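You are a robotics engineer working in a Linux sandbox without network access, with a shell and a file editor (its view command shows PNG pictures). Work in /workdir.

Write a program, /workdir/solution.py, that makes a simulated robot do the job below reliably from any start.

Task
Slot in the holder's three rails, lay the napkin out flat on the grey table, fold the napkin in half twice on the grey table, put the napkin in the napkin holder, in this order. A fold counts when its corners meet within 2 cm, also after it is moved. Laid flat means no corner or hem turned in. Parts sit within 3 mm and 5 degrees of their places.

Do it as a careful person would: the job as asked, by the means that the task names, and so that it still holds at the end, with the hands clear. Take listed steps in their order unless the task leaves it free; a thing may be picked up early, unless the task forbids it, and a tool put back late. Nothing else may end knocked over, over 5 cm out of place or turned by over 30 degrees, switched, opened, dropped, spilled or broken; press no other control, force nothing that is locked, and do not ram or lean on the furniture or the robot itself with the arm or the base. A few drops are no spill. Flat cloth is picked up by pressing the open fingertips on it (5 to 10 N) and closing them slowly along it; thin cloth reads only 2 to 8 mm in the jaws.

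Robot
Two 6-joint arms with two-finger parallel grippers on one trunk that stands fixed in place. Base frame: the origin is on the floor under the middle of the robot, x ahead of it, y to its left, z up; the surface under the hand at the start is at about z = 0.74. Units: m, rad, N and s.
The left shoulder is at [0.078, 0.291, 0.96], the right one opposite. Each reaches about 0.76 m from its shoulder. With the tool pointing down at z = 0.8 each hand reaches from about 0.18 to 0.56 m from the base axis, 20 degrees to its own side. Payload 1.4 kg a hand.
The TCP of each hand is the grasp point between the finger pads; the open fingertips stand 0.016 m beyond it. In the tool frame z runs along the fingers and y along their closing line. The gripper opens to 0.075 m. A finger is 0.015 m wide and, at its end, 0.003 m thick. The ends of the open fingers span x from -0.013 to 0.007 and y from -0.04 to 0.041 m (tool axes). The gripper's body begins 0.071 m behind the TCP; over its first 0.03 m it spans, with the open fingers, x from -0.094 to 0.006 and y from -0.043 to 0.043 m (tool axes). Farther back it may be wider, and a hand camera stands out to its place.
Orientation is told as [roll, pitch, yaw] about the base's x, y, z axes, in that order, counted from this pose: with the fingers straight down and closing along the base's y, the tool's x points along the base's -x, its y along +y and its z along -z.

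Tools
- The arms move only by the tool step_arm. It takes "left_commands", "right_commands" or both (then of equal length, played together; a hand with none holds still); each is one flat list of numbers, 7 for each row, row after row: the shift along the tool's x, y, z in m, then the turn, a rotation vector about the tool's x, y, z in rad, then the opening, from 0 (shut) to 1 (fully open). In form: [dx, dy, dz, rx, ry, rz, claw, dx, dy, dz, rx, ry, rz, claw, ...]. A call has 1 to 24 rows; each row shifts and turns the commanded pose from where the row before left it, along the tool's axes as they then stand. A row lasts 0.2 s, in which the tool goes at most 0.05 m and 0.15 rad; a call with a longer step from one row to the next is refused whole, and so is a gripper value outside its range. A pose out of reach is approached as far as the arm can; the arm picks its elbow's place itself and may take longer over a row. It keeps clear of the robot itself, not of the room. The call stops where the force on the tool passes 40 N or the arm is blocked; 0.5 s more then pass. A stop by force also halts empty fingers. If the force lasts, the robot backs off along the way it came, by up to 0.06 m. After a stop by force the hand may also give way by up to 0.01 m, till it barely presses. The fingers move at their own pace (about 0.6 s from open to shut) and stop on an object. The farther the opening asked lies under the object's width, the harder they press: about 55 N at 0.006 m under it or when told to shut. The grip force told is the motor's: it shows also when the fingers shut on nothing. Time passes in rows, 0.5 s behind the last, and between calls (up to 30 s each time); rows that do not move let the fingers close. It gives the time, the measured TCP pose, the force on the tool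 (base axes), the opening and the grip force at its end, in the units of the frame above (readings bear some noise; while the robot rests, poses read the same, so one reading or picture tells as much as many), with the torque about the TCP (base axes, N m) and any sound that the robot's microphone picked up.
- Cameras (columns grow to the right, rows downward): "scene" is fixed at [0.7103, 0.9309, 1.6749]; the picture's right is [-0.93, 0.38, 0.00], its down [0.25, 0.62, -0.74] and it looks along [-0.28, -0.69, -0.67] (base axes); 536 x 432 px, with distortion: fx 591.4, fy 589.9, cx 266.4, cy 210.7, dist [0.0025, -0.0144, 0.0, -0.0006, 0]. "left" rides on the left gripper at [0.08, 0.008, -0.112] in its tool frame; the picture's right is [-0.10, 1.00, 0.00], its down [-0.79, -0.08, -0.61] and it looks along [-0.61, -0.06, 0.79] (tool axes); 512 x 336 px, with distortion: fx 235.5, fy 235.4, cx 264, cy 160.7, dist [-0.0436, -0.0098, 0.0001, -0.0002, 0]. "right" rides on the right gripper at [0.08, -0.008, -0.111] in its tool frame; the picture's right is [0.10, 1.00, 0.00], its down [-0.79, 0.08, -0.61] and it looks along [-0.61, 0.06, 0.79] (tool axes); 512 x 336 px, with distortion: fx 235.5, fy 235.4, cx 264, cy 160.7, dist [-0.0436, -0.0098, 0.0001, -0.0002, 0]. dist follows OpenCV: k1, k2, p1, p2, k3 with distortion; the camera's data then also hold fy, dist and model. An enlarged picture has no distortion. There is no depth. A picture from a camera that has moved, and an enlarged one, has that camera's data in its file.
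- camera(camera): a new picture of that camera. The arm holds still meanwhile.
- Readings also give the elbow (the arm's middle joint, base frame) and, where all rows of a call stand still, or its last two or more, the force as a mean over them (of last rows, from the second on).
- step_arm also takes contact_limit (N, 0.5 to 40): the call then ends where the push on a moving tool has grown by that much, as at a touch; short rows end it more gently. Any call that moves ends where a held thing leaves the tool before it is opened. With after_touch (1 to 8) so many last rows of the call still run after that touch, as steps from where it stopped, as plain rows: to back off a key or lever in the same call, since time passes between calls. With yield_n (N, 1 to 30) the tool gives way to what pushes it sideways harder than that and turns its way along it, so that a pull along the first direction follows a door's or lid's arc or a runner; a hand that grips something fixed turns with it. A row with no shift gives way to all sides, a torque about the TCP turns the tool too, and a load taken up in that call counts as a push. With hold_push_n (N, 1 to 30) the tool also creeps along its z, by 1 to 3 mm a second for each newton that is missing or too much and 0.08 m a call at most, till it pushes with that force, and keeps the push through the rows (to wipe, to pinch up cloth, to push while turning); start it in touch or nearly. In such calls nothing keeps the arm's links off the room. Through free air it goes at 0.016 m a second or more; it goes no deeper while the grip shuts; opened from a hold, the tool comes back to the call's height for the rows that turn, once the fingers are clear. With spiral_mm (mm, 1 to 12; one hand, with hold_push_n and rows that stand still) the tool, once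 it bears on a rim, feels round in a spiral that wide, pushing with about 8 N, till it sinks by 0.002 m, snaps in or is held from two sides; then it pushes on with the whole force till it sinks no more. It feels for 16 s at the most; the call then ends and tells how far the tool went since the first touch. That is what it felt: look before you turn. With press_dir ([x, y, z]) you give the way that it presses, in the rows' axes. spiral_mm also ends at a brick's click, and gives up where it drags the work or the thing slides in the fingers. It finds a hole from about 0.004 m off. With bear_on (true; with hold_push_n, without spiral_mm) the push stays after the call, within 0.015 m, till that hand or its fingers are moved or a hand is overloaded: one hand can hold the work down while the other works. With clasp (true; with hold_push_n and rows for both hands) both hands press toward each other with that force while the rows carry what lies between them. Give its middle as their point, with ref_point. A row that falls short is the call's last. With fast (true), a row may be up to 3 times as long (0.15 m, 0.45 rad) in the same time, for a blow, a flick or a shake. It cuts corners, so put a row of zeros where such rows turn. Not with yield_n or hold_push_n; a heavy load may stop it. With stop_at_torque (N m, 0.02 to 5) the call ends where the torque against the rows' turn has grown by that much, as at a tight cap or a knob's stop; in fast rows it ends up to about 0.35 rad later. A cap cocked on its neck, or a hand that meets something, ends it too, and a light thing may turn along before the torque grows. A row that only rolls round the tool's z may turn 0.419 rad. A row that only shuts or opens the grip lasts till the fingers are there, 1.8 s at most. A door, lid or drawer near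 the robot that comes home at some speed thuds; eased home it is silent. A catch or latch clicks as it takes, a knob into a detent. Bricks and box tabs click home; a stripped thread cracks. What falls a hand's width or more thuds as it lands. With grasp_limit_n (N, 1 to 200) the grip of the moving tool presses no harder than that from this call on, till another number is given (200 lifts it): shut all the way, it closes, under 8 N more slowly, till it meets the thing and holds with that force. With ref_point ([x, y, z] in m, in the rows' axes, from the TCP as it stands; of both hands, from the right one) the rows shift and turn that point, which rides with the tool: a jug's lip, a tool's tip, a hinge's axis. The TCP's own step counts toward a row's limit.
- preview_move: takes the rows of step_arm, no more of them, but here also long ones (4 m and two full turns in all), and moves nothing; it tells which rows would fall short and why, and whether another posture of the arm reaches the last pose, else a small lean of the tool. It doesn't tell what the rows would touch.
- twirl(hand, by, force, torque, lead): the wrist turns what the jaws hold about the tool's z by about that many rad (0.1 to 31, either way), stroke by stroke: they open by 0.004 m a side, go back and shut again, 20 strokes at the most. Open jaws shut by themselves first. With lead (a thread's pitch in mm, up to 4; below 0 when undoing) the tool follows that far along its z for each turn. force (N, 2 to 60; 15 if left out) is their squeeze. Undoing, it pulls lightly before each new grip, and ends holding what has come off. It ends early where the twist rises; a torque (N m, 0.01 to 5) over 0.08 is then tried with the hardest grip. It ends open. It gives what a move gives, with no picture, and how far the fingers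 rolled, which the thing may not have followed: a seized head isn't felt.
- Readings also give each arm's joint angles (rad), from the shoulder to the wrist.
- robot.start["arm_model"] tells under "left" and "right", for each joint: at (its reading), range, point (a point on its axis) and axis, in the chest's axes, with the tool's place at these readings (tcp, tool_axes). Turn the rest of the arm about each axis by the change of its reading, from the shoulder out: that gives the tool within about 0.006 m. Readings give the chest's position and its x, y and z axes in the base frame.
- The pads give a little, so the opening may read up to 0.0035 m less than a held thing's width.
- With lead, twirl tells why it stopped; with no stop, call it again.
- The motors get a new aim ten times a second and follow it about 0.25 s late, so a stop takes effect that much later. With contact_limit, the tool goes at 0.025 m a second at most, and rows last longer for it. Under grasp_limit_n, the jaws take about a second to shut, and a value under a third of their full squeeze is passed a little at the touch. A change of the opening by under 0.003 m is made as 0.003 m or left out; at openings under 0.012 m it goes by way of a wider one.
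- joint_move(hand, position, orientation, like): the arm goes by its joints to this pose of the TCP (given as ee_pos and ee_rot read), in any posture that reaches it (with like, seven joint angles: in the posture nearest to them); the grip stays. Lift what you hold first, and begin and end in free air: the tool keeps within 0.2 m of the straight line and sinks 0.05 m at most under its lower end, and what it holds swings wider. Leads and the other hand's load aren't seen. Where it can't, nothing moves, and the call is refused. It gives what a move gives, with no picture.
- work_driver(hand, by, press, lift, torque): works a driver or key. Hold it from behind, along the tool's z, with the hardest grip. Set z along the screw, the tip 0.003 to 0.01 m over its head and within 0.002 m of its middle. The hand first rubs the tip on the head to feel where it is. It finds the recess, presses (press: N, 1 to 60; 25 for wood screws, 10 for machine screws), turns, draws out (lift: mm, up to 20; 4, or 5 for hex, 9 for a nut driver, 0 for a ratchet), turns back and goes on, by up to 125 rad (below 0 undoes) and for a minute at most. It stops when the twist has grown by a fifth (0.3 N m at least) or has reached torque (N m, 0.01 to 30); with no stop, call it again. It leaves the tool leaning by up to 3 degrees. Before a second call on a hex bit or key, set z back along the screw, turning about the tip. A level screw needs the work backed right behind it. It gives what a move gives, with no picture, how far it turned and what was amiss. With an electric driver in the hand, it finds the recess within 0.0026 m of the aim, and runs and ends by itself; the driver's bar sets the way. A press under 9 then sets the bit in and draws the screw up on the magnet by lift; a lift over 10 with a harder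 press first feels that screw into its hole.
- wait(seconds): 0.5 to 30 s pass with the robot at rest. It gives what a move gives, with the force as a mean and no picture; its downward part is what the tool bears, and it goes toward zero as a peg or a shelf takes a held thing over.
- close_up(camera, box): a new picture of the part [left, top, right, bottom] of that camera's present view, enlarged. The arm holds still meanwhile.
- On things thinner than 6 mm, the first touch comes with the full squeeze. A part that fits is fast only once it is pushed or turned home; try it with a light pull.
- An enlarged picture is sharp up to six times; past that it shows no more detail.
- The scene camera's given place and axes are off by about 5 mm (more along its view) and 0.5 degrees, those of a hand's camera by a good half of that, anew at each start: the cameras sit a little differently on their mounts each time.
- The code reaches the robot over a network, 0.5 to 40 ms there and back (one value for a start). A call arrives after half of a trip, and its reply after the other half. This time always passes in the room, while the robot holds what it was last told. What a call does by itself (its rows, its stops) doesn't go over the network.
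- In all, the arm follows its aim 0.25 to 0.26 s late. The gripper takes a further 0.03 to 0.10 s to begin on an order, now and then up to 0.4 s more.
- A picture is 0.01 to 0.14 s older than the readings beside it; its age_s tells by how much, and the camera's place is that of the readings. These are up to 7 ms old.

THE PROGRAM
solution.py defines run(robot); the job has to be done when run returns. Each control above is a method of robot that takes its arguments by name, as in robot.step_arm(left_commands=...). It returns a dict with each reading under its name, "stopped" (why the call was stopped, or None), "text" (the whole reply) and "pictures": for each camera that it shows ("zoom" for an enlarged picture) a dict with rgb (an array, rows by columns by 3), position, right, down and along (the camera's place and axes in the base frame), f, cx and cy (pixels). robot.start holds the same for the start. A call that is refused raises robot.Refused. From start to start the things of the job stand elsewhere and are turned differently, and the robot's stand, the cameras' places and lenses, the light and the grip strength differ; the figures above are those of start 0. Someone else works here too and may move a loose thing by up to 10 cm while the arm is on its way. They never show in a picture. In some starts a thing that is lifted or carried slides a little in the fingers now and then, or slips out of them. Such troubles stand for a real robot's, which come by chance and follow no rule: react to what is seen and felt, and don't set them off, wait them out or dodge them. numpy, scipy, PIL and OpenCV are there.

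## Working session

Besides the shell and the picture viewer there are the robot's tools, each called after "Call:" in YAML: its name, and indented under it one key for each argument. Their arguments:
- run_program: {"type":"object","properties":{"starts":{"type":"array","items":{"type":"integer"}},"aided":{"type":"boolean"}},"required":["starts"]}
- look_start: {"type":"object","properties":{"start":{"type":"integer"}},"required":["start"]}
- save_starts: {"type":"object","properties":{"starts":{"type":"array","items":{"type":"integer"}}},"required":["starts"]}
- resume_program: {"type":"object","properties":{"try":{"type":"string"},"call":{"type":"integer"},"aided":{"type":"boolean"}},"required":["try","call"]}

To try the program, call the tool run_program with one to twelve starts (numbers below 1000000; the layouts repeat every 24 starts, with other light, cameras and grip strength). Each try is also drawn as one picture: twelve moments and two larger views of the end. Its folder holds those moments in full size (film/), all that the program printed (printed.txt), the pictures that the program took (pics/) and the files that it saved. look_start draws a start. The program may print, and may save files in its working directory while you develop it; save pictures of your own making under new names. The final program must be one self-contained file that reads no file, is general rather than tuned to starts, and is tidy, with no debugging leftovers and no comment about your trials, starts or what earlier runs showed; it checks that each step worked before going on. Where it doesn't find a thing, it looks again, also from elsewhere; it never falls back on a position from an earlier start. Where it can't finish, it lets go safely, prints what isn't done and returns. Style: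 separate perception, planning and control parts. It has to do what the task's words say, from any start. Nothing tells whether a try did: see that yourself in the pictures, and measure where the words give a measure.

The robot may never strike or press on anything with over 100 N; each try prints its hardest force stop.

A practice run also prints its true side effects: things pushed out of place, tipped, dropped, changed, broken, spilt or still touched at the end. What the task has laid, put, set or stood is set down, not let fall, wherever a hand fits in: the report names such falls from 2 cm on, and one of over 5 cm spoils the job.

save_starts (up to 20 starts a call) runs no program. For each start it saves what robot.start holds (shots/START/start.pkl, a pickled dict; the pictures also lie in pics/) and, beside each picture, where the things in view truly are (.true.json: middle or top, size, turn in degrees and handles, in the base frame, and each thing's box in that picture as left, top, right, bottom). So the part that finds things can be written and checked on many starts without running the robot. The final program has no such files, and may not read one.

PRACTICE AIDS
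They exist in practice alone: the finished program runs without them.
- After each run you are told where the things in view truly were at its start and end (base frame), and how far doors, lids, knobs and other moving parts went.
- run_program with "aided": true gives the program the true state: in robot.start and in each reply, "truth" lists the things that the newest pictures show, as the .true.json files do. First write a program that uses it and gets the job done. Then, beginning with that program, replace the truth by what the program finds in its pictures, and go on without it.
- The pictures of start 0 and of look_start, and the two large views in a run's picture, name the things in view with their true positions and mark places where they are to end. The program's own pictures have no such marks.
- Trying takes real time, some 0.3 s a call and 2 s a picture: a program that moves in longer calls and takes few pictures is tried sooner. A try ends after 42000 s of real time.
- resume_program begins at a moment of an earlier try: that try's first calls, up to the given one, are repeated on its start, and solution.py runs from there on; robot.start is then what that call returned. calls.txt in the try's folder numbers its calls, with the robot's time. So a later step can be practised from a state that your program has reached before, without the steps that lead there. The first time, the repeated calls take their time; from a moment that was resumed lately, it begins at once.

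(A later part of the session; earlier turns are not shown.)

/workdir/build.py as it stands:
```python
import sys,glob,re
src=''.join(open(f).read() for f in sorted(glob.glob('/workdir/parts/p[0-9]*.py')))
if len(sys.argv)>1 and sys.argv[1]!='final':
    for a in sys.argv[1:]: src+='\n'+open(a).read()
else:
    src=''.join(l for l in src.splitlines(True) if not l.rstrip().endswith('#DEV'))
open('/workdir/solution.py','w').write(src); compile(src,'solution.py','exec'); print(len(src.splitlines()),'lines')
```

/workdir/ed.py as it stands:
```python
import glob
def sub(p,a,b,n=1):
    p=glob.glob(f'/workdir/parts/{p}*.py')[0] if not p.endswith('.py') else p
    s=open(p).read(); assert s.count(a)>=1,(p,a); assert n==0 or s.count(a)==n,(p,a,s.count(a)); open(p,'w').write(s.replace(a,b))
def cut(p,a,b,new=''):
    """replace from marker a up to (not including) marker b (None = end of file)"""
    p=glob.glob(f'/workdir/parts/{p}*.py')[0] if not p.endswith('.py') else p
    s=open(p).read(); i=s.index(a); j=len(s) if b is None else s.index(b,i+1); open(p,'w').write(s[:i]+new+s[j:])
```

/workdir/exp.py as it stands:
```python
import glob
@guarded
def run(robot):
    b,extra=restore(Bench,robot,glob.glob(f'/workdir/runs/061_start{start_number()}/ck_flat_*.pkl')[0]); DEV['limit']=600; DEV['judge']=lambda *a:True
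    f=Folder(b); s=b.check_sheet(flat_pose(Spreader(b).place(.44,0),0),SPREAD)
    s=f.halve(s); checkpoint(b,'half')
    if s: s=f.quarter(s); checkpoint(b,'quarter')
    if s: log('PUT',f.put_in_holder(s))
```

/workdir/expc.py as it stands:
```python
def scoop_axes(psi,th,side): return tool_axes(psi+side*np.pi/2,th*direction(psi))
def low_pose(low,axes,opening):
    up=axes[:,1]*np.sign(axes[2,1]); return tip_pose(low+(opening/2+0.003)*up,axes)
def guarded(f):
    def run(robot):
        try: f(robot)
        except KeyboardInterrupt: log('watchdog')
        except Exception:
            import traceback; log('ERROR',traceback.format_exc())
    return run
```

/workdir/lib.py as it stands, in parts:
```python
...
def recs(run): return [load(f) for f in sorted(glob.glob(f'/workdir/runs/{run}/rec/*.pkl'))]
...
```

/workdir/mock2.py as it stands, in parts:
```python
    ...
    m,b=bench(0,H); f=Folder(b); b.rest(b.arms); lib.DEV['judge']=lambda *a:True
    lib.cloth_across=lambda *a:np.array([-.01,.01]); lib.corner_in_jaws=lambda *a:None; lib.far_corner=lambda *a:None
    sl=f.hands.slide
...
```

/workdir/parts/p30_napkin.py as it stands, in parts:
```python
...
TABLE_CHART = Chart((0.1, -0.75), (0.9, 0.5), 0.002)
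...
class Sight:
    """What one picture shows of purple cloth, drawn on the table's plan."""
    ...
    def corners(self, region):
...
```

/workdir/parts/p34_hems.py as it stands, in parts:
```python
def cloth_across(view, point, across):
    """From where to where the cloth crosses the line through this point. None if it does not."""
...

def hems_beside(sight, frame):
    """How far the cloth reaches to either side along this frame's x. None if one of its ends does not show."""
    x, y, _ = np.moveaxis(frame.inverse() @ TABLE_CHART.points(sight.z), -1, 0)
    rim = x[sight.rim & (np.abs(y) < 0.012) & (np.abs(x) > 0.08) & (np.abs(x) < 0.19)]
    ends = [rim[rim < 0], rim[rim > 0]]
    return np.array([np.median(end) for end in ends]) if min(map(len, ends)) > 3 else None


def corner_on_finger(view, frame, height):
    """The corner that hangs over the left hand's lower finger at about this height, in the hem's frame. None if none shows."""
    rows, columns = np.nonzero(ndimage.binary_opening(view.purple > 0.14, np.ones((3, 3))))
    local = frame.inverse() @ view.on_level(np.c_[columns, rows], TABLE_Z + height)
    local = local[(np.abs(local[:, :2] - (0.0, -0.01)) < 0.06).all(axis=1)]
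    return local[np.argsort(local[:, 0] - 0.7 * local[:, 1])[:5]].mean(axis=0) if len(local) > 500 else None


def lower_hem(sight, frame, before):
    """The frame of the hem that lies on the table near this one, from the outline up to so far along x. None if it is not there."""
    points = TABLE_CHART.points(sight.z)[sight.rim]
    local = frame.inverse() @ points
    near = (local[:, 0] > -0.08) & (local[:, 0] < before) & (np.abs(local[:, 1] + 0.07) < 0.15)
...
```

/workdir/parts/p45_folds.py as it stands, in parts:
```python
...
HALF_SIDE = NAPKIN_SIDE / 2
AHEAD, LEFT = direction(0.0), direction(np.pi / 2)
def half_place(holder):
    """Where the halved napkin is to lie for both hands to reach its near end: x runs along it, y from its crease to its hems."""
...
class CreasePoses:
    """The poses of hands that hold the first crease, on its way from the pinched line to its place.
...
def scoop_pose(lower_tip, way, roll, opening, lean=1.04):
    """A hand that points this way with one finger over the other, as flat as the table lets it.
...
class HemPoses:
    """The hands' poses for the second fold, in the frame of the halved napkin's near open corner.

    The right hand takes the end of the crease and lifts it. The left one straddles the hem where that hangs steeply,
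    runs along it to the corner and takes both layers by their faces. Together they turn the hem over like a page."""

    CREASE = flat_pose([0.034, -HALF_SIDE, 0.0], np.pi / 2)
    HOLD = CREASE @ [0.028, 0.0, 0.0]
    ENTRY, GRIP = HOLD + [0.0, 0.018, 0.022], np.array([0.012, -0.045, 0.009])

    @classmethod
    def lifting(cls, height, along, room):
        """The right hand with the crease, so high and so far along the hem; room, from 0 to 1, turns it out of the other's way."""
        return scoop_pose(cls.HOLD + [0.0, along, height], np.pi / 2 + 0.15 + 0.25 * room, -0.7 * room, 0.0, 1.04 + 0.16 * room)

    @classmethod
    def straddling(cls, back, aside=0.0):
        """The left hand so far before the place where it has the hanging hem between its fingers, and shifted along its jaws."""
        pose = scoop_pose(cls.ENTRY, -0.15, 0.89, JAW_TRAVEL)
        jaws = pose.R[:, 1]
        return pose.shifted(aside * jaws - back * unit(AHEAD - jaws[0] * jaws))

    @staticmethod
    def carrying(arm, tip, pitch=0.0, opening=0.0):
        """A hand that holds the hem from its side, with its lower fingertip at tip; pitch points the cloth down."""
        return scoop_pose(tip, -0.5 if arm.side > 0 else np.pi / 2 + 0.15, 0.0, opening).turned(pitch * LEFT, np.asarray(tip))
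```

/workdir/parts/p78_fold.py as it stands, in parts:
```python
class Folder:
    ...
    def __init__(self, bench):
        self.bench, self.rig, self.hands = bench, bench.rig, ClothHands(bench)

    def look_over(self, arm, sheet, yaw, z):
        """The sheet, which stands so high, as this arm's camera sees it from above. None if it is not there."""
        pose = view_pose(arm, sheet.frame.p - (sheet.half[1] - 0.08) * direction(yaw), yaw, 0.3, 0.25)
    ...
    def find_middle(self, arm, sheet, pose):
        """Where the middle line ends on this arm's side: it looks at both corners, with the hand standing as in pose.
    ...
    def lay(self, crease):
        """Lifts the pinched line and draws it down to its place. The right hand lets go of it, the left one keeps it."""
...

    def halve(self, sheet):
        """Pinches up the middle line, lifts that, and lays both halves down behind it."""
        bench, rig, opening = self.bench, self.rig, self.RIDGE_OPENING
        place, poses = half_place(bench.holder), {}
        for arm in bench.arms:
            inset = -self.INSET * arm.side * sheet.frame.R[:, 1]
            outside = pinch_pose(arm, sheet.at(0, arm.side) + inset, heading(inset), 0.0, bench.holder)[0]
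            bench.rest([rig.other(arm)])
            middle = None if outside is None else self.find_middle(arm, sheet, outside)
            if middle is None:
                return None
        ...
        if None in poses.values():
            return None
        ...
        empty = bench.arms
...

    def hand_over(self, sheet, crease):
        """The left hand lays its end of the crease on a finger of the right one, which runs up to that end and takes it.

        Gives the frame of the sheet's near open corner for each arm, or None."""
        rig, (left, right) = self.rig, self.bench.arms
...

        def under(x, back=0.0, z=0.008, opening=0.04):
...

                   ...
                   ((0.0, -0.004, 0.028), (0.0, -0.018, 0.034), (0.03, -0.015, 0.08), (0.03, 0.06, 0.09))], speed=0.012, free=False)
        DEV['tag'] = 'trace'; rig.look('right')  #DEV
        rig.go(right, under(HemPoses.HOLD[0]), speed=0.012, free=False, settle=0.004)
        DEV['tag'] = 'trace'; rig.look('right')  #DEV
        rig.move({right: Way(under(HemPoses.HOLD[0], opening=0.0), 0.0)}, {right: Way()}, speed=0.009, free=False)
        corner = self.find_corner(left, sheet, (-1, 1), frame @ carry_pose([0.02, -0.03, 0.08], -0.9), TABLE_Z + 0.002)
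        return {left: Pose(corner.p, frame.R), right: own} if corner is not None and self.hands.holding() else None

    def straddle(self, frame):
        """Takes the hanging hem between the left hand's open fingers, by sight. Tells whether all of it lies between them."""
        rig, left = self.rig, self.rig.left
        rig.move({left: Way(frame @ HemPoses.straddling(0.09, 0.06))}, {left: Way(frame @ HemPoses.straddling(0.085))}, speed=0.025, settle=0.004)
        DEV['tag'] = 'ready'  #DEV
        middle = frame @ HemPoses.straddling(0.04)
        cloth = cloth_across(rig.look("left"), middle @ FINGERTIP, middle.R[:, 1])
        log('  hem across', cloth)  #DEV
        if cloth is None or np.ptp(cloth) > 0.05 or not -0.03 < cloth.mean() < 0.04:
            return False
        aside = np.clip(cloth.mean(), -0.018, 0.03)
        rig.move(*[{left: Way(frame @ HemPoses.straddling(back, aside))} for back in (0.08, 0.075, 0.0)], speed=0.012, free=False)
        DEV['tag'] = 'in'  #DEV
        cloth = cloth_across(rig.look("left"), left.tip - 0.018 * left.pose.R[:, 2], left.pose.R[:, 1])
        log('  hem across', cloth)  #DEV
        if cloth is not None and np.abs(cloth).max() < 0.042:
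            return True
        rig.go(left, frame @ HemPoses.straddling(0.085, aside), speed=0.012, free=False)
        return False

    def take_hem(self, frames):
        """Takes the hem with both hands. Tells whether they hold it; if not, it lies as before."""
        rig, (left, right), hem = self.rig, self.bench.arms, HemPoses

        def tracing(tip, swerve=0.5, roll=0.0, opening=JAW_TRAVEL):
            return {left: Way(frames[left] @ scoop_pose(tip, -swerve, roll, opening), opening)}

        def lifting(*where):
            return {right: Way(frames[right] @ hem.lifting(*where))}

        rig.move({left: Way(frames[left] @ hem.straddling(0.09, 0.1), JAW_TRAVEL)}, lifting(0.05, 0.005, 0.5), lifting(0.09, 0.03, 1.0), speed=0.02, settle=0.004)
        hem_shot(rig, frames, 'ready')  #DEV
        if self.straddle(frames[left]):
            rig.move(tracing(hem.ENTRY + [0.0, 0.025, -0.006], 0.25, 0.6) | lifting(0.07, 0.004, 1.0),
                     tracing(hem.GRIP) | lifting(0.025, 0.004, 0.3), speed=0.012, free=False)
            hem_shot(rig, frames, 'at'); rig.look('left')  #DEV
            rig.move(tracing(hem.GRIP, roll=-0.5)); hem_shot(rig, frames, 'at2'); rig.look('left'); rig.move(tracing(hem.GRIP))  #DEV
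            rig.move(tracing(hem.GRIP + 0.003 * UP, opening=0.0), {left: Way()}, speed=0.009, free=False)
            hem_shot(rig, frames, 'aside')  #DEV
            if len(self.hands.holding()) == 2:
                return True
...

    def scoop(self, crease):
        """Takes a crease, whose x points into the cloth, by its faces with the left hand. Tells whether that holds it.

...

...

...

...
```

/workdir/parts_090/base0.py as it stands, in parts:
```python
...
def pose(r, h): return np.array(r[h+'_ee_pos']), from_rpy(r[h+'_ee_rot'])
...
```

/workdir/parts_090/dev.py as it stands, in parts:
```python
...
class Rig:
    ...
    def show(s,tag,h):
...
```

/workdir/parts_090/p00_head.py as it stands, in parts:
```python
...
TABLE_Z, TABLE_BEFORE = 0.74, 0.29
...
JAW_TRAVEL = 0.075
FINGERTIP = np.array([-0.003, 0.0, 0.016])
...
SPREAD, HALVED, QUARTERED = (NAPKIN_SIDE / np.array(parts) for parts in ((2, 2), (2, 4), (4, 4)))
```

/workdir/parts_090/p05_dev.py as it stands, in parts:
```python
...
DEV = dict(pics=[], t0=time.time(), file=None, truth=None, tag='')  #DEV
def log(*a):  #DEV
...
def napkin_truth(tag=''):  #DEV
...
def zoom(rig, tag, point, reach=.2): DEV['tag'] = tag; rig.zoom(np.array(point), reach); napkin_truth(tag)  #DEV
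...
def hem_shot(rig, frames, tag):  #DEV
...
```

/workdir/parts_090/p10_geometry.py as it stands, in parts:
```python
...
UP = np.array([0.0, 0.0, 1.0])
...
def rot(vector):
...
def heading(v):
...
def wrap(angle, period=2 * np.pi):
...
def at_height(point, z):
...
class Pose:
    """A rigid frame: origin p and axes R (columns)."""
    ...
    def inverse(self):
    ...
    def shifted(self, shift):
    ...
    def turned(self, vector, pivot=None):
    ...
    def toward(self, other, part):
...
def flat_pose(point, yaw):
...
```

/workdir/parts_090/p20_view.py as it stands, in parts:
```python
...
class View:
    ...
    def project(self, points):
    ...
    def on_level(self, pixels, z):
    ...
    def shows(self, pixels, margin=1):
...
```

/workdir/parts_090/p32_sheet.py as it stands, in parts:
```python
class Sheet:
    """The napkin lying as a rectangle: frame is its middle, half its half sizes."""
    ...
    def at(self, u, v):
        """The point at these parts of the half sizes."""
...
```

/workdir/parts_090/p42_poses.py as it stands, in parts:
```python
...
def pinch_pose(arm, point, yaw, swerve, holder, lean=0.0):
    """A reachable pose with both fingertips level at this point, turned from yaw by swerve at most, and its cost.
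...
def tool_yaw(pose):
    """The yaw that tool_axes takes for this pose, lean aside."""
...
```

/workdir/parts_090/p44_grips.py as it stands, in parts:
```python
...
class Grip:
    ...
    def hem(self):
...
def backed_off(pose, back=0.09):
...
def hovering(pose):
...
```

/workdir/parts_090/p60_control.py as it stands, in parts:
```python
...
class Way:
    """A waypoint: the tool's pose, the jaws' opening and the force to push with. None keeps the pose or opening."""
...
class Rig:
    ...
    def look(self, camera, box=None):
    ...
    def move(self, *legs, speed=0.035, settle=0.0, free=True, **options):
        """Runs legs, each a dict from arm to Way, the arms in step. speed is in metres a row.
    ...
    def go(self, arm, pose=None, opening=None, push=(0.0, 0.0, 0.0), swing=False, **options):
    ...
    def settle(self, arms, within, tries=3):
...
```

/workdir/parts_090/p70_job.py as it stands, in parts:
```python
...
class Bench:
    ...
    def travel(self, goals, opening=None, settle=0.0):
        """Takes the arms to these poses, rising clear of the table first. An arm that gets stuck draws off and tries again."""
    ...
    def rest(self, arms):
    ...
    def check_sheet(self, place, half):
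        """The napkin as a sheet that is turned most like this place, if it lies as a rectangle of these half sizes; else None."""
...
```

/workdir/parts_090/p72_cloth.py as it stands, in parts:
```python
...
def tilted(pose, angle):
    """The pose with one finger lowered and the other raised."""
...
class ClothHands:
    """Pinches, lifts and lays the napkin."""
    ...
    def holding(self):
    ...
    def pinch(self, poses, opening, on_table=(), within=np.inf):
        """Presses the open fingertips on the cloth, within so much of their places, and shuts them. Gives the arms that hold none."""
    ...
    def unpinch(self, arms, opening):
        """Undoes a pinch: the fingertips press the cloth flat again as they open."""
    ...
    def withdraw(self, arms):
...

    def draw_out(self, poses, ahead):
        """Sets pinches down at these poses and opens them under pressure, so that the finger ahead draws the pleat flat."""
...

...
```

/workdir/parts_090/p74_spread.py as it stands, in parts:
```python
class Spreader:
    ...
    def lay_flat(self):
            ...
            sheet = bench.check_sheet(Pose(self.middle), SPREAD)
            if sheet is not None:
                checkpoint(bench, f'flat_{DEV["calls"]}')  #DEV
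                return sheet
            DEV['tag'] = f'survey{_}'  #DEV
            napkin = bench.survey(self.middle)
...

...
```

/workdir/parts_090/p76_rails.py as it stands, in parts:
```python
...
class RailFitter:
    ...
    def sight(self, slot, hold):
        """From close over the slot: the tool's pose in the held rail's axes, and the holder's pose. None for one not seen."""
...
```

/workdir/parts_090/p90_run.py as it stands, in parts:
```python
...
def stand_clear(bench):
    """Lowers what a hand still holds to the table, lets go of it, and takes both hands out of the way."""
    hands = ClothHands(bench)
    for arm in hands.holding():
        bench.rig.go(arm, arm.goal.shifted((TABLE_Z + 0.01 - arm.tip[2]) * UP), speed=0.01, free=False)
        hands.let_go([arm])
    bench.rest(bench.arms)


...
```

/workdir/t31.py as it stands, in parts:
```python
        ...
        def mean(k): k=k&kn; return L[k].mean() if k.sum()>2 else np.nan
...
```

View /workdir/view/a.png

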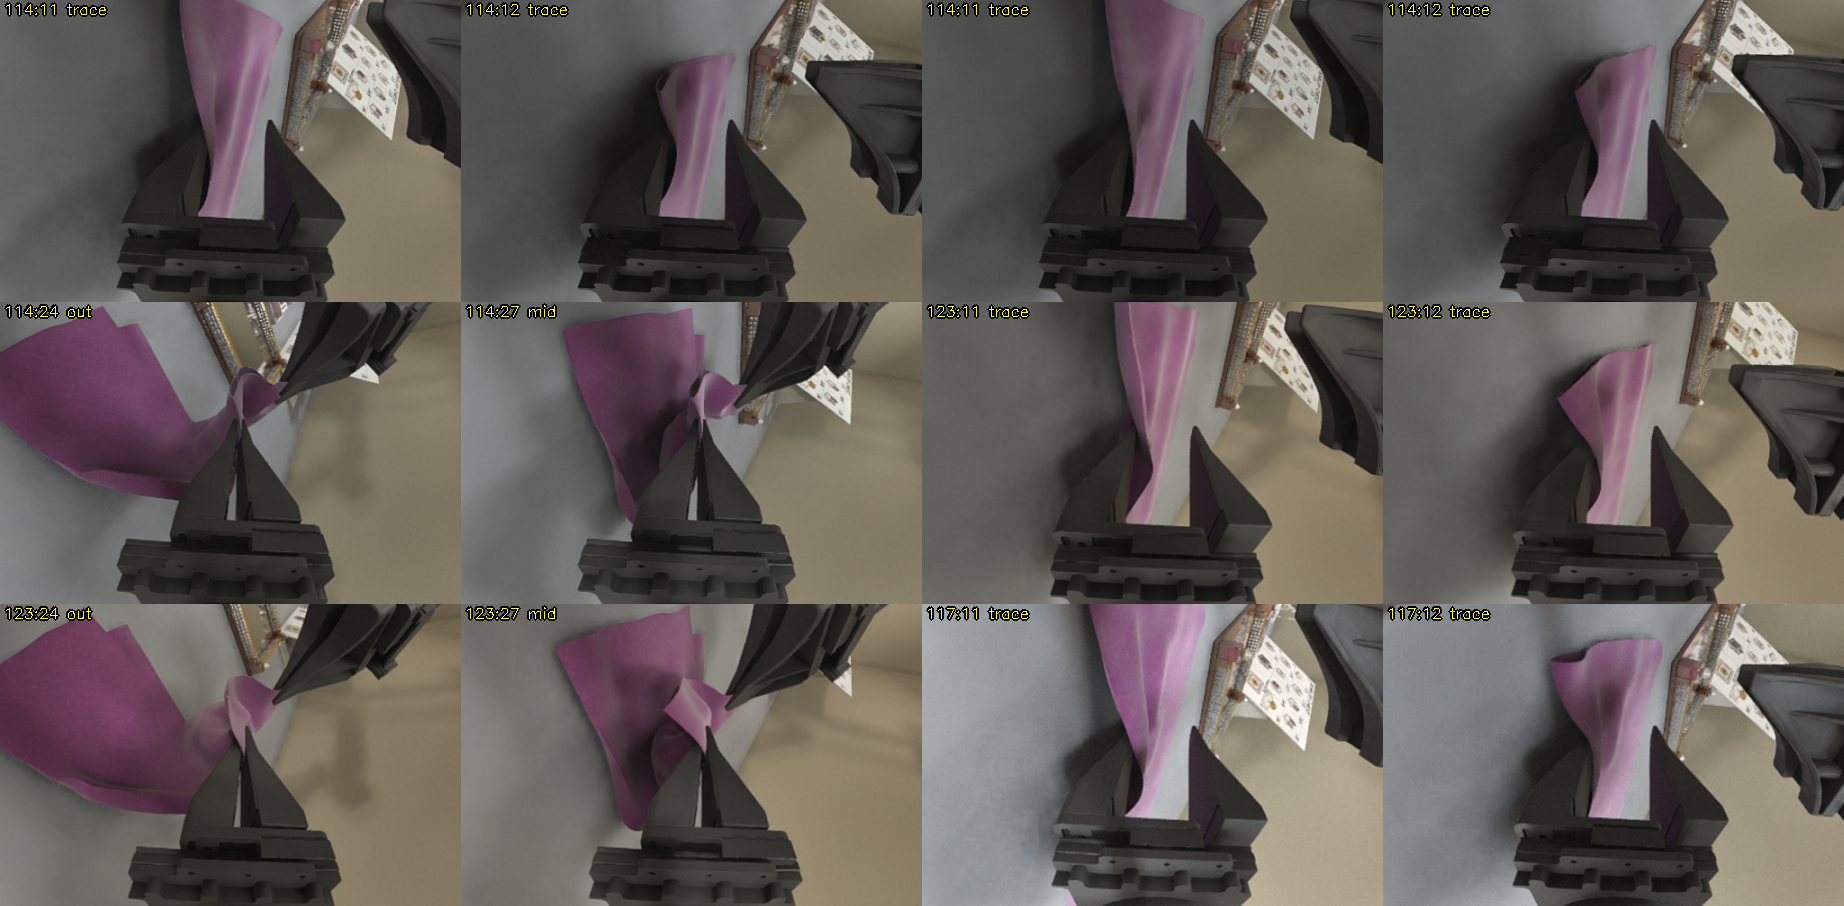

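```bash
cd /workdir && cp -r parts parts_094 && cat > e.py <<'EOF'
from ed import *
cut('p34','def hems_beside',None,'''def hems_beside(sight, frame):
    """How far the cloth reaches to either side along this frame's x. None if one of its ends does not show."""
    x, y, _ = np.moveaxis(frame.inverse() @ TABLE_CHART.points(sight.z), -1, 0)
    rim = x[sight.rim & (np.abs(y) < 0.012) & (np.abs(x) > 0.08) & (np.abs(x) < 0.21)]
    ends = [rim[rim < 0], rim[rim > 0]]
    return np.array([np.median(end) for end in ends]) if min(map(len, ends)) > 3 else None


def outer_corner(view, frame, side, height, reach):
    """Where in this frame the cloth's corner lies that points to -x and to this side along y. None if none shows within reach."""
    rows, columns = np.nonzero(ndimage.binary_opening(view.purple > 0.14, np.ones((3, 3))))
    pixels = np.c_[columns, rows]
    points = view.on_level(pixels, TABLE_Z + height)
    local = frame.inverse() @ at_level(points)
    near = np.flatnonzero((np.abs(local[:, :2]) < reach + 0.04).all(axis=1) & ((points - view.pose.p) @ view.pose.R[:, 2] > 0))
    tip = near[np.argsort(local[near, 0] - 0.8 * side * local[near, 1])[:5]]
    if len(near) < 300 or not view.shows(pixels[tip], 3).all() or np.abs(local[tip, :2]).max() > reach:
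        return None
    return at_height(local[tip].mean(axis=0), 0.0)
'''.replace('at_level(points)','points'))
EOF
python e.py; cat > t66.py <<'EOF'
from lib import *
f=lambda r: None if r is None else (r[:2]*1000).round()
for run in ('088','089','090','091','092','093','094'):
  own=flat_pose([.39,.02,TABLE_Z],-.55)
  for d in recs(run+'*'):
    if d['cam']=='scene' or d['tag'] not in('at','out','mid','trace'): continue
    c=np.array([t for t in d['truth'] if t['name']=='napkin'][0]['own_corners']); s=1 if d['cam']=='left' else -1
    if d['tag']=='trace': fr=own@Pose([0,-.165,0]); print(run,'trace',f(fr.inverse()@d['pose']['right']@FINGERTIP),[f(outer_corner(d['view'],fr,s,h,.05)) for h in (.003,.008,.013)],((own.inverse()@c)[:,0]*1000).round())
    elif d['tag']=='at' and s>0: r=outer_corner(d['view'],own,s,.026,.05); c=own.inverse()@c; print(run,'at',f(r),(c[c[:,0]<.1]*1000).round().tolist())
    elif run>'090':
        fr=flat_pose([.37,.02,TABLE_Z],-.3)@Pose([.07,-.055,0]); r=outer_corner(d['view'],fr@Pose([0,-.165*(s<0),0]),s,.002,.06); c=fr.inverse()@c
        print(run,d['tag'],d['cam'],f(r),(c[c[:,2]<.01]*1000).round().tolist())
for run in ('085','086','087'):
  for d in recs(run+'*'):
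    if d['tag']=='pinched':
        p=d['pose'][d['cam']]; s=1 if d['cam']=='left' else -1
        fr=flat_pose(at_height(p@FINGERTIP,TABLE_Z),wrap(heading(p.R[:,1]),np.pi))
        print(run,d['cam'],[[d['view'].project(fr@[x,-s*y,-h]).round().astype(int).tolist() for x in (-.18,.18)] for y,h in ((0,0),(.03,0),(0,.03),(0,.068))])
EOF
python build.py expc.py exp.py; python t66.py
```

```text
2688 lines
088 trace [104.   4.] [None, None, None] [ 13. 346. 351.  15.]
088 trace [55.  2.] [array([14., -4.]), array([ 12., -11.]), array([ 11., -19.])] [ 13. 346. 351.  16.]
089 trace [76. 42.] [None, None, None] [  4. 340. 344.   7.]
089 trace [33. 41.] [array([-6., 45.]), array([-8., 37.]), array([-10.,  29.])] [  4. 340. 344.   7.]
090 trace [76. 40.] [None, None, None] [ -8. 330. 334.  -2.]
090 trace [34. 41.] [array([-6., 44.]), array([-8., 37.]), array([-9., 29.])] [ -7. 330. 334.  -1.]
091 trace [77. 41.] [None, None, None] [-11. 326. 330.  -6.]
091 trace [30. 40.] [array([-8., 40.]), array([-9., 32.]), array([-11.,  25.])] [-10. 326. 330.  -6.]
091 at [-34. -38.] [[-34.0, -31.0, 28.0], [-29.0, -32.0, 30.0]]
091 mid left [ -3. -10.] [[-8.0, -9.0, 1.0], [-4.0, -4.0, 1.0]]
092 trace [76. 40.] [None, None, None] [  0. 336. 321. -15.]
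092 trace [32. 40.] [array([ 6., 20.]), array([ 4., 13.]), array([1., 7.])] [  0. 336. 321. -16.]
092 at [-30.  -2.] [[-26.0, -9.0, 13.0], [-36.0, -13.0, 25.0]]
092 out left [ 4. -0.] [[-15.0, -32.0, 1.0], [4.0, 7.0, 1.0]]
092 out right None [[-15.0, -32.0, 1.0], [4.0, 7.0, 1.0]]
092 mid left [16.  4.] [[-7.0, -26.0, 1.0], [16.0, 9.0, 1.0]]
092 mid right [18. -9.] [[-7.0, -26.0, 1.0], [16.0, 9.0, 1.0]]
093 trace [76. 42.] [None, None, None] [ -1. 335. 319. -16.]
093 trace [33. 41.] [array([4., 2.]), array([ 1., -4.]), array([-1., -9.])] [ -3. 333. 318. -17.]
093 at [-30. -13.] [[-22.0, -14.0, 20.0], [-33.0, -21.0, 29.0]]
093 out left [ 10. -19.] [[1.0, -55.0, 1.0], [16.0, -11.0, 1.0]]
093 out right None [[1.0, -55.0, 1.0], [16.0, -11.0, 1.0]]
093 mid left [ 25. -12.] [[11.0, -48.0, 1.0], [34.0, -7.0, 1.0]]
093 mid right [ 38. -30.] [[11.0, -48.0, 1.0], [34.0, -7.0, 1.0]]
094 trace [106.   4.] [None, None, None] [ -7. 326. 335.  -4.]
094 trace [56.  1.] [array([  8., -48.]), None, None] [-10. 324. 333.  -5.]
085 left [[[40, 148], [508, 107]], [[66, 171], [485, 136]], [[59, 124], [483, 84]], [[79, 98], [458, 61]]]
085 right [[[9, 105], [496, 147]], [[-18, 70], [529, 120]], [[33, 78], [478, 119]], [[59, 51], [458, 90]]]
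086 left [[[33, 151], [522, 106]], [[60, 175], [498, 136]], [[53, 125], [496, 82]], [[74, 98], [468, 57]]]
086 right [[[13, 109], [499, 154]], [[-15, 74], [532, 127]], [[37, 82], [481, 125]], [[63, 55], [461, 96]]]
087 left [[[44, 145], [501, 103]], [[68, 168], [480, 132]], [[62, 121], [478, 81]], [[82, 96], [453, 58]]]
087 right [[[13, 110], [488, 142]], [[-15, 76], [519, 116]], [[36, 83], [470, 116]], [[60, 55], [451, 88]]]
```

```bash
cd /workdir && cat > e.py <<'EOF'
from ed import *
sub('p45','''runs along it to the corner and takes both layers by their faces. Together they turn the hem over like a page."""''','''runs along it to the corner and takes both layers by their faces."""''')
sub('p45','np.array([0.012, -0.045, 0.009])','np.array([0.016, -0.045, 0.009])')
cut('p78','    def halve(self','    def hand_over','''    def hems(self, arm, frame):
        DEV['tag'] = 'hems'  #DEV
        ends = hems_beside(Sight(self.rig.look(arm.name)), frame)
        log('  hems', arm.name, None if ends is None else (ends * 1000).round()); napkin_truth('hems')  #DEV
        return ends

    def pinch_ridge(self, poses):
        """Pinches up the middle line at these poses. Tells whether both hands hold it.

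        A good pinch draws in both hems alike, by half of what lay between the fingers. Any other is undone and made again."""
        opening, frames = self.RIDGE_OPENING, {arm: flat_pose(pose @ FINGERTIP, heading(pose.R[:, 1])) for arm, pose in poses.items()}
        self.bench.travel({arm: hovering(pose) for arm, pose in poses.items()}, opening)
        flat = {arm: self.hems(arm, frame) for arm, frame in frames.items()}
        if any(ends is None or abs(ends.mean()) > 0.02 for ends in flat.values()):
            return False
        shifts = dict.fromkeys(poses, 0.0)
        for tilt in (0.0, 0.0, 0.015, -0.015, 0.0):
            empty = self.hands.pinch({arm: tilted(poses[arm].shifted(shift * frames[arm].R[:, 0]), tilt) for arm, shift in shifts.items()},
                                     opening, within=0.0025)
            for arm in list(shifts):
                ends = self.hems(arm, frames[arm])
                if arm not in empty:
                    drawn = np.zeros(2) if ends is None else ends - flat[arm] - (frames[arm].inverse() @ arm.tip)[0]
                    log('  drawn', arm.name, (drawn * 1000).round())  #DEV
                    if abs(drawn.mean()) < 0.01 and np.ptp(drawn) < 0.06:
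                        del shifts[arm]
                        continue
                    self.hands.unpinch([arm], opening)
                    ends = self.hems(arm, frames[arm])
                if ends is not None:
                    shifts[arm] = np.clip((ends - flat[arm]).mean(), -0.03, 0.03)
            if not shifts:
                return True
        for arm in self.hands.holding():
            self.hands.unpinch([arm], opening)
        return False

    def halve(self, sheet):
        """Pinches up the middle line, lifts that, and lays both halves down behind it."""
        bench, rig = self.bench, self.rig
        place, poses = half_place(bench.holder), {}
        for arm in bench.arms:
            inset = -self.INSET * arm.side * sheet.frame.R[:, 1]
            outside = pinch_pose(arm, sheet.at(0, arm.side) + inset, heading(inset), 0.0, bench.holder)[0]
            bench.rest([rig.other(arm)])
            middle = None if outside is None else self.find_middle(arm, sheet, outside)
            if middle is None:
                return None
            poses[arm] = pinch_pose(arm, middle + inset, sheet.frame.yaw - np.pi / 2, 0.0, bench.holder, 0.25 - 0.05 * arm.side)[0]
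        log('FOLD', {a.name: p and (p @ FINGERTIP).round(3).tolist() + [round(tool_yaw(p), 2), round(float(np.arccos(-p.R[2, 2])), 2)] for a, p in poses.items()})  #DEV
        if None in poses.values() or not self.pinch_ridge(poses):
            return None
        zoom(rig, 'z-pinched', sheet.frame.p)  #DEV
        self.crease = CreasePoses(*bench.arms, place)
        self.lay(self.crease)
        return Sheet(place, HALVED) if self.hands.holding() else None

''')
sub('p78','''        Gives the frame of the sheet's near open corner for each arm, or None."""''','''        Gives the frame of the sheet's near open corner as each arm has it, or None."""''')
sub('p78','''        DEV['tag'] = 'trace'; rig.look('right')  #DEV
        rig.go(right, under(HemPoses.HOLD[0]), speed=0.012, free=False, settle=0.004)
        DEV['tag'] = 'trace'; rig.look('right')  #DEV
''','''        rig.go(right, under(HemPoses.HOLD[0]), speed=0.012, free=False, settle=0.004)
        DEV['tag'] = 'trace'  #DEV
        self.measure_hold(right, own @ Pose([0.0, -HALF_SIDE, 0.0]), HemPoses.HOLD[0], 0.018)
''')
sub('p78','''    def hand_over(self''','''    def measure_hold(self, arm, frame, x, height):
        """Notes how far from the hem a hand's fingertip lies that stands at x in the frame of its corner, under cloth so high."""
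        corner = outer_corner(self.rig.look(arm.name), frame, arm.side, height, 0.06)
        self.depths[arm] = np.clip(np.hypot(x - (-0.012 if corner is None else corner[0]), height - 0.012), 0.015, 0.06)
        log('  depth', arm.name, corner, round(self.depths[arm], 3))  #DEV

    def hand_over(self''')
sub('p78','''ClothHands(bench)

    def look_over''','''ClothHands(bench)
        self.crease, self.depths = None, {}

    def look_over''')
cut('p78','    def straddle(self','    def scoop(self','''    def straddle(self, frame):
        """Takes the hanging hem between the left hand's open fingers, by sight. Tells whether all of it lies between them."""
        rig, left = self.rig, self.rig.left
        rig.move({left: Way(frame @ HemPoses.straddling(0.09, 0.06))}, {left: Way(frame @ HemPoses.straddling(0.085))}, speed=0.025, settle=0.004)
        DEV['tag'] = 'ready'  #DEV
        middle = frame @ HemPoses.straddling(0.04)
        cloth = cloth_across(rig.look("left"), middle @ FINGERTIP, middle.R[:, 1])
        log('  hem across', cloth)  #DEV
        if cloth is None or not -0.04 < cloth[0] < 0.04:
            return False
        aside = np.clip(min(cloth.mean(), cloth[0] + 0.022), -0.018, 0.03)
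        rig.move(*[{left: Way(frame @ HemPoses.straddling(back, aside))} for back in (0.08, 0.075, 0.0)], speed=0.012, free=False)
        DEV['tag'] = 'in'  #DEV
        cloth = cloth_across(rig.look("left"), left.tip - 0.018 * left.pose.R[:, 2], left.pose.R[:, 1])
        log('  hem across', cloth)  #DEV
        if cloth is not None and cloth[0] > -0.042:
            return True
        rig.go(left, frame @ HemPoses.straddling(0.085, aside), speed=0.012, free=False)
        return False

    def take_hem(self, frames):
        """Takes the hem with both hands. Tells whether they hold it."""
        rig, (left, right), hem = self.rig, self.bench.arms, HemPoses
        entry = frames[right].toward(frames[left], 0.3)

        def tracing(frame, tip, swerve=0.5, roll=0.0, opening=JAW_TRAVEL):
            return {left: Way(frame @ scoop_pose(tip, -swerve, roll, opening), opening)}

        def lifting(*where):
            return {right: Way(frames[right] @ hem.lifting(*where))}

        rig.go(left, entry @ hem.straddling(0.09, 0.1), JAW_TRAVEL, speed=0.02)
        for height, along in ((0.09, 0.03), (0.075, 0.02), (0.105, 0.04)):
            rig.move(lifting(0.05, 0.005, 0.5), lifting(height, along, 1.0), speed=0.02, settle=0.004)
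            hem_shot(rig, frames, 'ready')  #DEV
            if self.hands.holding() and self.straddle(entry):
                rig.move(tracing(entry, hem.ENTRY + [0.0, 0.025, -0.006], 0.25, 0.6) | lifting(0.07, 0.004, 1.0),
                         tracing(frames[left], hem.GRIP) | lifting(0.025, 0.004, 0.3), speed=0.012, free=False)
                hem_shot(rig, frames, 'at')  #DEV
                self.measure_hold(left, frames[left], hem.GRIP[0], 0.026)
                rig.move(tracing(frames[left], hem.GRIP + 0.003 * UP, opening=0.0), {left: Way()}, speed=0.009, free=False)
                hem_shot(rig, frames, 'aside')  #DEV
                if len(self.hands.holding()) == 2:
                    return True
                rig.move(*[tracing(frames[left], hem.GRIP + away, opening=0.02) for away in (0.0, [-0.05, 0.05, 0.02])], speed=0.015, free=False)
            rig.go(left, entry @ hem.straddling(0.09, 0.1), JAW_TRAVEL, speed=0.02, free=False)
        rig.move(lifting(0.05, -0.01, 0.5), lifting(0.015, -0.015, 0.0), speed=0.018, free=False)
        return False

    def turn_hem(self, frames):
        """Lifts the sheet by the held hem, lays its free half down, and brings the held half back over that.

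        Each hand aims at the corner that it sees under its own. Gives the quarter's place, or None if a hand lost the hem."""
        rig, arms = self.rig, self.bench.arms
        turn = HemTurn(frames[rig.right], self.depths)
        for speed, stations, reach in HemTurn.PATH:
            rig.move(*[{arm: Way(turn.pose(arm, *station)) for arm in arms} for station in stations], speed=speed, free=False)
            hem_shot(rig, turn.corners, f'leg{reach}')  #DEV
            if len(self.hands.holding()) < 2:
                return None
            if reach:
                turn.aim({arm: outer_corner(rig.look(arm.name), turn.corners[arm], arm.side, 0.002, reach) for arm in arms})
        rig.settle(arms, 0.003)
        hem_shot(rig, turn.corners, 'land')  #DEV
        rig.move({arm: Way(turn.leaving(arm, 0.0, JAW_TRAVEL), JAW_TRAVEL) for arm in arms}, speed=0.009, free=False)
        rig.move({arm: Way(turn.leaving(arm, 0.06, 0.04), 0.04) for arm in arms}, speed=0.012, free=False)
        self.hands.withdraw(arms)
        hem_shot(rig, turn.corners, 'left')  #DEV
        return turn.place

    def quarter(self, sheet):
        """Brings the near end of the halved napkin onto the far one. The quarter's x points from its last crease to its hems."""
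        frames = self.hand_over(sheet, self.crease)
        place = self.turn_hem(frames) if frames and self.take_hem(frames) else None
        return place and self.bench.check_sheet(place, QUARTERED)

''')
cut('p45','    @staticmethod\n    def carrying',None,'''
class HemTurn:
    """The way of the held hem in the second fold: up, away from the robot while the free half trails, and back over that half.

    corners has, for each hand, the frame of the lower corner that its own is to meet, and depths how far from the hem it holds.
    PATH lists legs: a speed, stations of x, height, pitch and the part of the way gone to the corners' frames, and how far
    from their places the corners are then looked for."""

    PATH = ((0.02, ((0.03, 0.1, 0.4, 0.0), (0.0, 0.22, 0.7, 0.4), (-0.11, 0.32, 0.7)), 0.0),
            (0.015, ((0.02, 0.275, 0.7), (0.12, 0.21, 0.6), (0.17, 0.16, 0.5), (0.13, 0.12, 0.4)), 0.08),
            (0.012, ((0.08, 0.065, 0.1),), 0.045),
            (0.012, ((0.03, 0.012, 0.0),), 0.0))
    DEPTH, INSETS = 0.03, {1: 0.042, -1: 0.03}

    def __init__(self, frame, depths):
        self.depths = depths
        self.begins = {arm: frame @ Pose(((frame.inverse() @ arm.goal @ FINGERTIP)[1] + self.INSETS[arm.side] * arm.side) * LEFT) for arm in depths}
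        motion = flat_pose(frame.p + [0.01, -0.01, 0.0], -0.3) @ frame.inverse()
        self.corners = {arm: motion @ begin for arm, begin in self.begins.items()}

    @property
    def place(self):
        one, other = self.corners.values()
        return one.toward(other, 0.5) @ flat_pose([HALF_SIDE / 2, 0.0, 0.0], np.pi)

    def aim(self, seen):
        """Moves the frames to where the corners were seen. One that was not seen goes with the other."""
        log('  lower', {a.name: None if s is None else (s[:2] * 1000).round() for a, s in seen.items()})  #DEV
        found = [shift for shift in seen.values() if shift is not None]
        mean = np.mean(found or [np.zeros(3)], axis=0)
        for arm, shift in seen.items():
            self.corners[arm] @= Pose(mean if shift is None else mean + np.clip(shift - mean, [-0.015, -0.004, 0.0], [0.015, 0.004, 0.0]))

    def pose(self, arm, x, height, pitch, part=1.0, opening=0.0):
        """A hand that holds the hem from its side; pitch points the cloth down."""
        own, other = self.corners[arm], next(corner for each, corner in self.corners.items() if each is not arm)
        inset = self.INSETS[arm.side]
        tip = np.array([x + (own.inverse() @ other.p)[0] * inset / HALF_SIDE, -inset * arm.side, height])
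        tip += (self.depths[arm] - self.DEPTH) * rot(2 * pitch * LEFT) @ AHEAD
        hand = scoop_pose(tip, -0.5 if arm.side > 0 else np.pi / 2 + 0.15, 0.0, opening)
        return self.begins[arm].toward(own, part) @ hand.turned(pitch * LEFT, tip)

    def leaving(self, arm, aside, opening):
        return self.pose(arm, self.DEPTH - aside / 8, 0.011, 0.0, 1.0, opening).shifted(aside * arm.side * self.corners[arm].R[:, 1])
''')
sub('p72','''    def draw_out(self''','''    def put_down(self):
        """Lowers what the hands still hold to the table, and lets go of it."""
        arms = self.holding()
        if arms:
            drop = min(arm.tip[2] - TABLE_Z - 0.01 - 0.02 * abs(arm.pose.R[2, 1]) for arm in arms)
            low = {arm: arm.goal.shifted(-drop * UP) for arm in arms}
            self.rig.move({arm: Way(pose) for arm, pose in low.items()}, speed=0.015, free=False)
            self.rig.move({arm: Way(opening=0.04) for arm in arms}, {arm: Way(backed_off(arm.goal, 0.07)) for arm in arms}, speed=0.015, free=False)

    def draw_out(self''')
cut('p90','''    hands = ClothHands(bench)
    for arm in''','    bench.rest(bench.arms)','''    ClothHands(bench).put_down()
''')
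sub('p90','''        if sheet is not None:
            return
''','''        if sheet is not None:
            return
        folder.hands.put_down()
''')
EOF
python e.py; sed -i 's/lib.corner_in_jaws=lambda \*a:None; lib.far_corner=lambda \*a:None/lib.outer_corner=lambda *a:None; lib.hems_beside=lambda *a:np.array([-.16,.16])/' mock2.py; python build.py expc.py exp.py; timeout 500 python mock2.py '[(.54,.205),(.49,.105),(.44,.155)]' | grep -v "^    t=\|pic" | grep "UNREACH\|^(\|Error\|ROUTE\|Trace\|line"
```

```text
2767 linesTraceback (most recent call last):
  File "/workdir/mock2.py", line 15, in <module>
    s=f.halve(b.check_sheet(fr,SPREAD)); s=f.quarter(s); print(f.put_in_holder(s))
                                           ~~~~~~~~~^^^
  File "all_parts", line 2650, in quarter
  File "all_parts", line 2558, in hand_over
AttributeError: 'NoneType' object has no attribute 'at'
```

```bash
cd /workdir && cat mock.py; timeout 500 python mock2.py '[(.54,.205)]' 2>&1| grep -v "^    t=\|pic" | head -40
```

```text
from lib import *
class Mock:
    class Refused(Exception): pass
    def __init__(s,k):
        s.start,_=shot(k); s.arms={h:Arm(h,s.start) for h in HANDS}; s.q={h:a.motors for h,a in s.arms.items()}; s.cmd={h:a.pose for h,a in s.arms.items()}; s.w={h:.075 for h in HANDS}; s.t=0; s.poly=None; s.mingap=1; s.minstand=1
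    def reply(s):
        r=dict(s.start); r.update(time_s=s.t,stopped=None,text='')
        for h in HANDS: r[h+'_joint angles']=np.insert(s.q[h],2,0).tolist(); r[h+'_gripper_width']=max(s.w[h],.0025); r[h+'_gripper_force']=50.*(s.w[h]==0)
        return r
    def step_arm(s,left_commands=None,right_commands=None,**kw):
        rows={h:np.reshape(c,(-1,7)) for h,c in zip(HANDS,(left_commands,right_commands)) if c is not None}
        for i in range(len(next(iter(rows.values())))):
            for h,R in rows.items():
                r=R[i]; assert norm(r[:3])<=.05 and norm(r[3:6])<=.15 and 0<=r[6]<=1,r
                s.cmd[h]=s.cmd[h]@Pose(r[:3],rot(r[3:6])); q=s.arms[h].told.solve(s.cmd[h],s.q[h])[0]
                s.q[h]=q-np.clip(q-s.q[h],Arm.BEHIND,Arm.AHEAD); s.w[h]=r[6]*.075
            s.t+=.2; s.mingap=min(s.mingap,arms_apart({s.arms[h]:s.q[h] for h in HANDS})); s.minstand=min([s.minstand]+[s.arms[h].told.off_stand(s.q[h]) for h in HANDS])
        s.t+=.5; return s.reply()
    def draw(s,pic):
        v=View(pic,np.zeros(3)); im=np.full(pic['rgb'].shape,150,np.uint8)
        if s.poly is not None:
            P=np.vstack([np.linspace(a,b,20) for a,b in zip(s.poly,np.roll(s.poly,-1,0))]); cv2.fillPoly(im,[(v.project(P)*16).astype(np.int32)],(150,70,130),cv2.LINE_AA,4)
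        pic['rgb']=im; return pic
    def camera(s,camera):
        pic=dict(s.start['pictures'][camera])
        if camera in HANDS:
            c=s.arms[camera].told.forward(s.q[camera])@s.arms[camera].told_mount; pic.update(position=c.p,right=c.R[:,0],down=c.R[:,1],along=c.R[:,2])
        return dict(pictures={camera:s.draw(pic)})
    def close_up(s,camera,box):
        pic=s.camera(camera)['pictures'][camera]; H,W=pic['rgb'].shape[:2]; l,t,r,b=box; assert 0<=l<r<=W and 0<=t<b<=H,box
        z=min(W/(r-l),H/(b-t)); pic.update(f=pic['f']*z,fy=pic['f']*z,cx=(pic['cx']-(l+r)/2)*z+W/2,cy=(pic['cy']-(t+b)/2)*z+H/2,dist=np.zeros(5))
        return dict(pictures={'zoom':s.draw(pic)})
def bench(k,H):
    m=Mock(k); b=Bench(Counted(m)); b.calibration=Calibration(b.arms,flat_pose([*H,TABLE_Z],0)); b.rig.grey={c:np.array([0,0,5.06]) for c in b.rig.grey}
    import lib
    lib.record=lambda *a:None; lib.trace=lambda *a:None; lib.checkpoint=lambda *a,**k:None
    b.look_at_holder=lambda *a:None; b.calibration.add_touch=lambda *a:None
    return m,b
def rect(frame,half): return np.array([frame@[u*half[0],v*half[1],0] for u,v in((-1,-1),(1,-1),(1,1),(-1,1))])
if __name__=='__main__':
  for H in ((.54,.255),(.49,.105),(.44,.155)):
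    m,b=bench(0,H); sp=Spreader(b); m.poly=rect(flat_pose(sp.place(.39,0),0),SPREAD); b.rest(b.arms)
    do=sp.flatten
    def do2(e,p): m.poly=rect(flat_pose(sp.place(list(e.values())[0][0]-.145*p[0],0),0),SPREAD); do(e,p)
    sp.flatten=do2
    for x in (.555,.225):
        n=b.survey(sp.place(.435,0)); print(sp.try_once(n,[(sp.place(x,0)+[0,s*.165,0],5) for s in (-1,1)],False),m.t,m.mingap,m.minstand)
    sp.try_once(n,[],True); m.poly=rect(flat_pose(sp.place(.44,0),0),SPREAD)
    sheet=sp.lay_flat(); f=Folder(b); lay=f.lay; halves=[HALVED[::-1],QUARTERED,QUARTERED]
    def lay2(arms,crease,*a,**k): lay(arms,crease,*a,**k); m.poly=rect(crease@Pose([.082,0,0]),halves.pop(0))
    f.lay=lay2; q=f.fold_twice(sheet); print(m.t,m.mingap,m.minstand); print(f.put_in_holder(q),m.t,m.mingap,m.minstand); stand_clear(b)
  cal chi 0.0 err [0. 0. 0.]
  cal chi 0.0 err [0. 0. 0.]
SHEET [ 440. -126.] 0.0 [330. 331.] rim [2. 2. 2. 1. 1.] unseen 0 place [ 440. -127.] 0.0
  over left 501 [ 1.3 -0.9  0. ] 0.009 [330. 331.]
  corner left (-1, np.float64(1.0)) 134 [0.7 3.3 0. ] -0.009
  corner left (1, np.float64(1.0)) 130 [-0.4 -3.6  0. ] -0.008
  over right 447 [ 1.3 -1.   0. ] -0.007 [329. 331.]
  corner right (-1, np.float64(-1.0)) 134 [-1.4 -1.6  0. ] 0.008
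  corner right (1, np.float64(-1.0)) 132 [1.7 2.8 0. ] 0.01
FOLD {'left': [0.44, 0.021, 0.74, -1.57, 0.2], 'right': [0.441, -0.274, 0.74, -1.57, 0.3]}
  hems left [-160.  160.]
  hems right [-160.  160.]
  slips {'left': np.float64(0.4), 'right': np.float64(-0.4)}
  pressed left [-16.1  12.4 -24.9] tilt -3.5
  pressed right [-17.5  -2.9 -17.4] tilt -3.3
  widths {'left': 0.0025, 'right': 0.0025} 0.045
  hems left [-160.  160.]
  drawn left [17. 17.]
  hems left [-160.  160.]
  hems right [-160.  160.]
  drawn right [18. 18.]
  hems right [-160.  160.]
  slips {'left': np.float64(1.2), 'right': np.float64(-0.1)}
  pressed left [-16.2  12.3 -24.9] tilt -3.5
  pressed right [-17.5  -2.8 -17.4] tilt -3.3
  widths {'left': 0.0025, 'right': 0.0025} 0.045
  hems left [-160.  160.]
  drawn left [16. 16.]
  hems left [-160.  160.]
  hems right [-160.  160.]
  drawn right [18. 18.]
  hems right [-160.  160.]
  slips {'left': np.float64(1.2), 'right': np.float64(-0.1)}
  pressed left [-16.9  12.7 -25. ] tilt -2.8
  pressed right [-18.6  -3.  -17.8] tilt -2.7
  widths {'left': 0.0025, 'right': 0.0025} 0.045
  hems left [-160.  160.]
  drawn left [17. 17.]
  hems left [-160.  160.]
  hems right [-160.  160.]
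```

```bash
cd /workdir && sed -i 's/lib.hems_beside=lambda \*a:np.array(\[-.16,.16\])/f.hems=lambda a,fr:np.array([-.16,.16])+(fr.inverse()@a.tip)[0]/' mock2.py;  timeout 500 python mock2.py '[(.54,.205),(.49,.105),(.44,.155)]' 2>&1| grep -v "^    t=\|pic" | grep "UNREACH\|^(\|Error\|ROUTE\|Trace\|line"
```

```text
(0.54, 0.205) lay 56 0.053 0.037
(0.54, 0.205) turn_hem 113 0.003 0.034
(0.54, 0.205) tow_in 182 -0.014 0.093
(0.49, 0.105) lay 58 0.068 0.047
(0.49, 0.105) turn_hem 113 0.002 0.037
(0.49, 0.105) tow_in 183 -0.009 0.092
(0.44, 0.155) lay 57 0.052 0.06
(0.44, 0.155) turn_hem 112 0.003 0.04
(0.44, 0.155) tow_in 182 -0.005 0.091
```

Call:
resume_program:
  try: "061_start114"
  call: 238
  aided: true

```text
start 114: the program ran to its end; ended at 533 s after 134 calls; force stops 0; side effects: none; picture: runs/095_start114/film.png
truly, at the start (base frame, m): rhinestone rail middle [0.264, 0.147, 0.752], turned 85.0 degrees; rhinestone rail middle [0.327, 0.24, 0.752], turned 79.0 degrees; rhinestone rail middle [0.381, 0.214, 0.752], turned -87.0 degrees; napkin middle [0.458, -0.144, 0.755], its own corners [[0.508, -0.11, 0.741], [0.546, -0.179, 0.751], [0.445, -0.303, 0.741], [0.383, -0.041, 0.741]], 37% lying open; grey table top [0.595, -0.07, 0.74], turned -90.0 degrees; napkin holder top [0.54, 0.205, 0.748], turned -90.0 degrees; napkin holder middle [0.54, 0.205, 0.766], turned -90.0 degrees; little drawer middle [0.344, 0.455, 0.755], turned -90.0 degrees; little drawer middle [0.499, 0.415, 0.755], turned -90.0 degrees; little drawer middle [0.344, 0.58, 0.755], turned -90.0 degrees; chest top middle [0.505, 0.558, 0.755], turned -90.0 degrees
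truly, at the end (base frame, m): rhinestone rail middle [0.539, 0.091, 0.76], turned -180.0 degrees; rhinestone rail middle [0.538, 0.321, 0.76], turned -180.0 degrees; rhinestone rail middle [0.654, 0.206, 0.76], turned -90.0 degrees; napkin middle [0.535, 0.209, 0.751], its own corners [[0.458, 0.13, 0.751], [0.447, 0.136, 0.749], [0.446, 0.138, 0.749], [0.458, 0.131, 0.753]], 26% lying open; grey table top [0.595, -0.07, 0.74], turned -90.0 degrees; napkin holder top [0.54, 0.206, 0.748], turned -90.0 degrees; little drawer middle [0.344, 0.455, 0.755], turned -90.0 degrees; little drawer middle [0.344, 0.58, 0.755], turned -90.0 degrees; little drawer middle [0.499, 0.415, 0.755], turned -90.0 degrees; red tape gun middle [0.449, -0.576, 0.769], turned 10.0 degrees; chest top middle [0.505, 0.558, 0.755], turned -90.0 degrees; napkin holder middle [0.54, 0.206, 0.766], turned -90.0 degrees; brown carton left bottom flap middle [0.358, -0.765, 0.748], turned to 0.0 degrees (shut 90.0, open 0.0); chest base middle [0.495, 0.73, 0.812], turned -90.0 degrees; brown carton front bottom flap middle [0.354, -0.79, 0.742], turned to 0.0 degrees (shut 90.0, open 0.0); brown carton left wall middle [0.445, -0.765, 0.748], turned to 2.0 degrees (shut 90.0, open 0.0)
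truly, parts that move: brown carton left bottom flap turns from 90 (shut) to 0 (open) degrees: 0 at the start, 0 to 0 on the way, 0 at the end; brown carton left wall turns from 90 (shut) to 0 (open) degrees: 2 at the start, 2 to 2 on the way, 2 at the end; brown carton front bottom flap turns from 90 (shut) to 0 (open) degrees: 0 at the start, 0 to 0 on the way, 0 at the end
```

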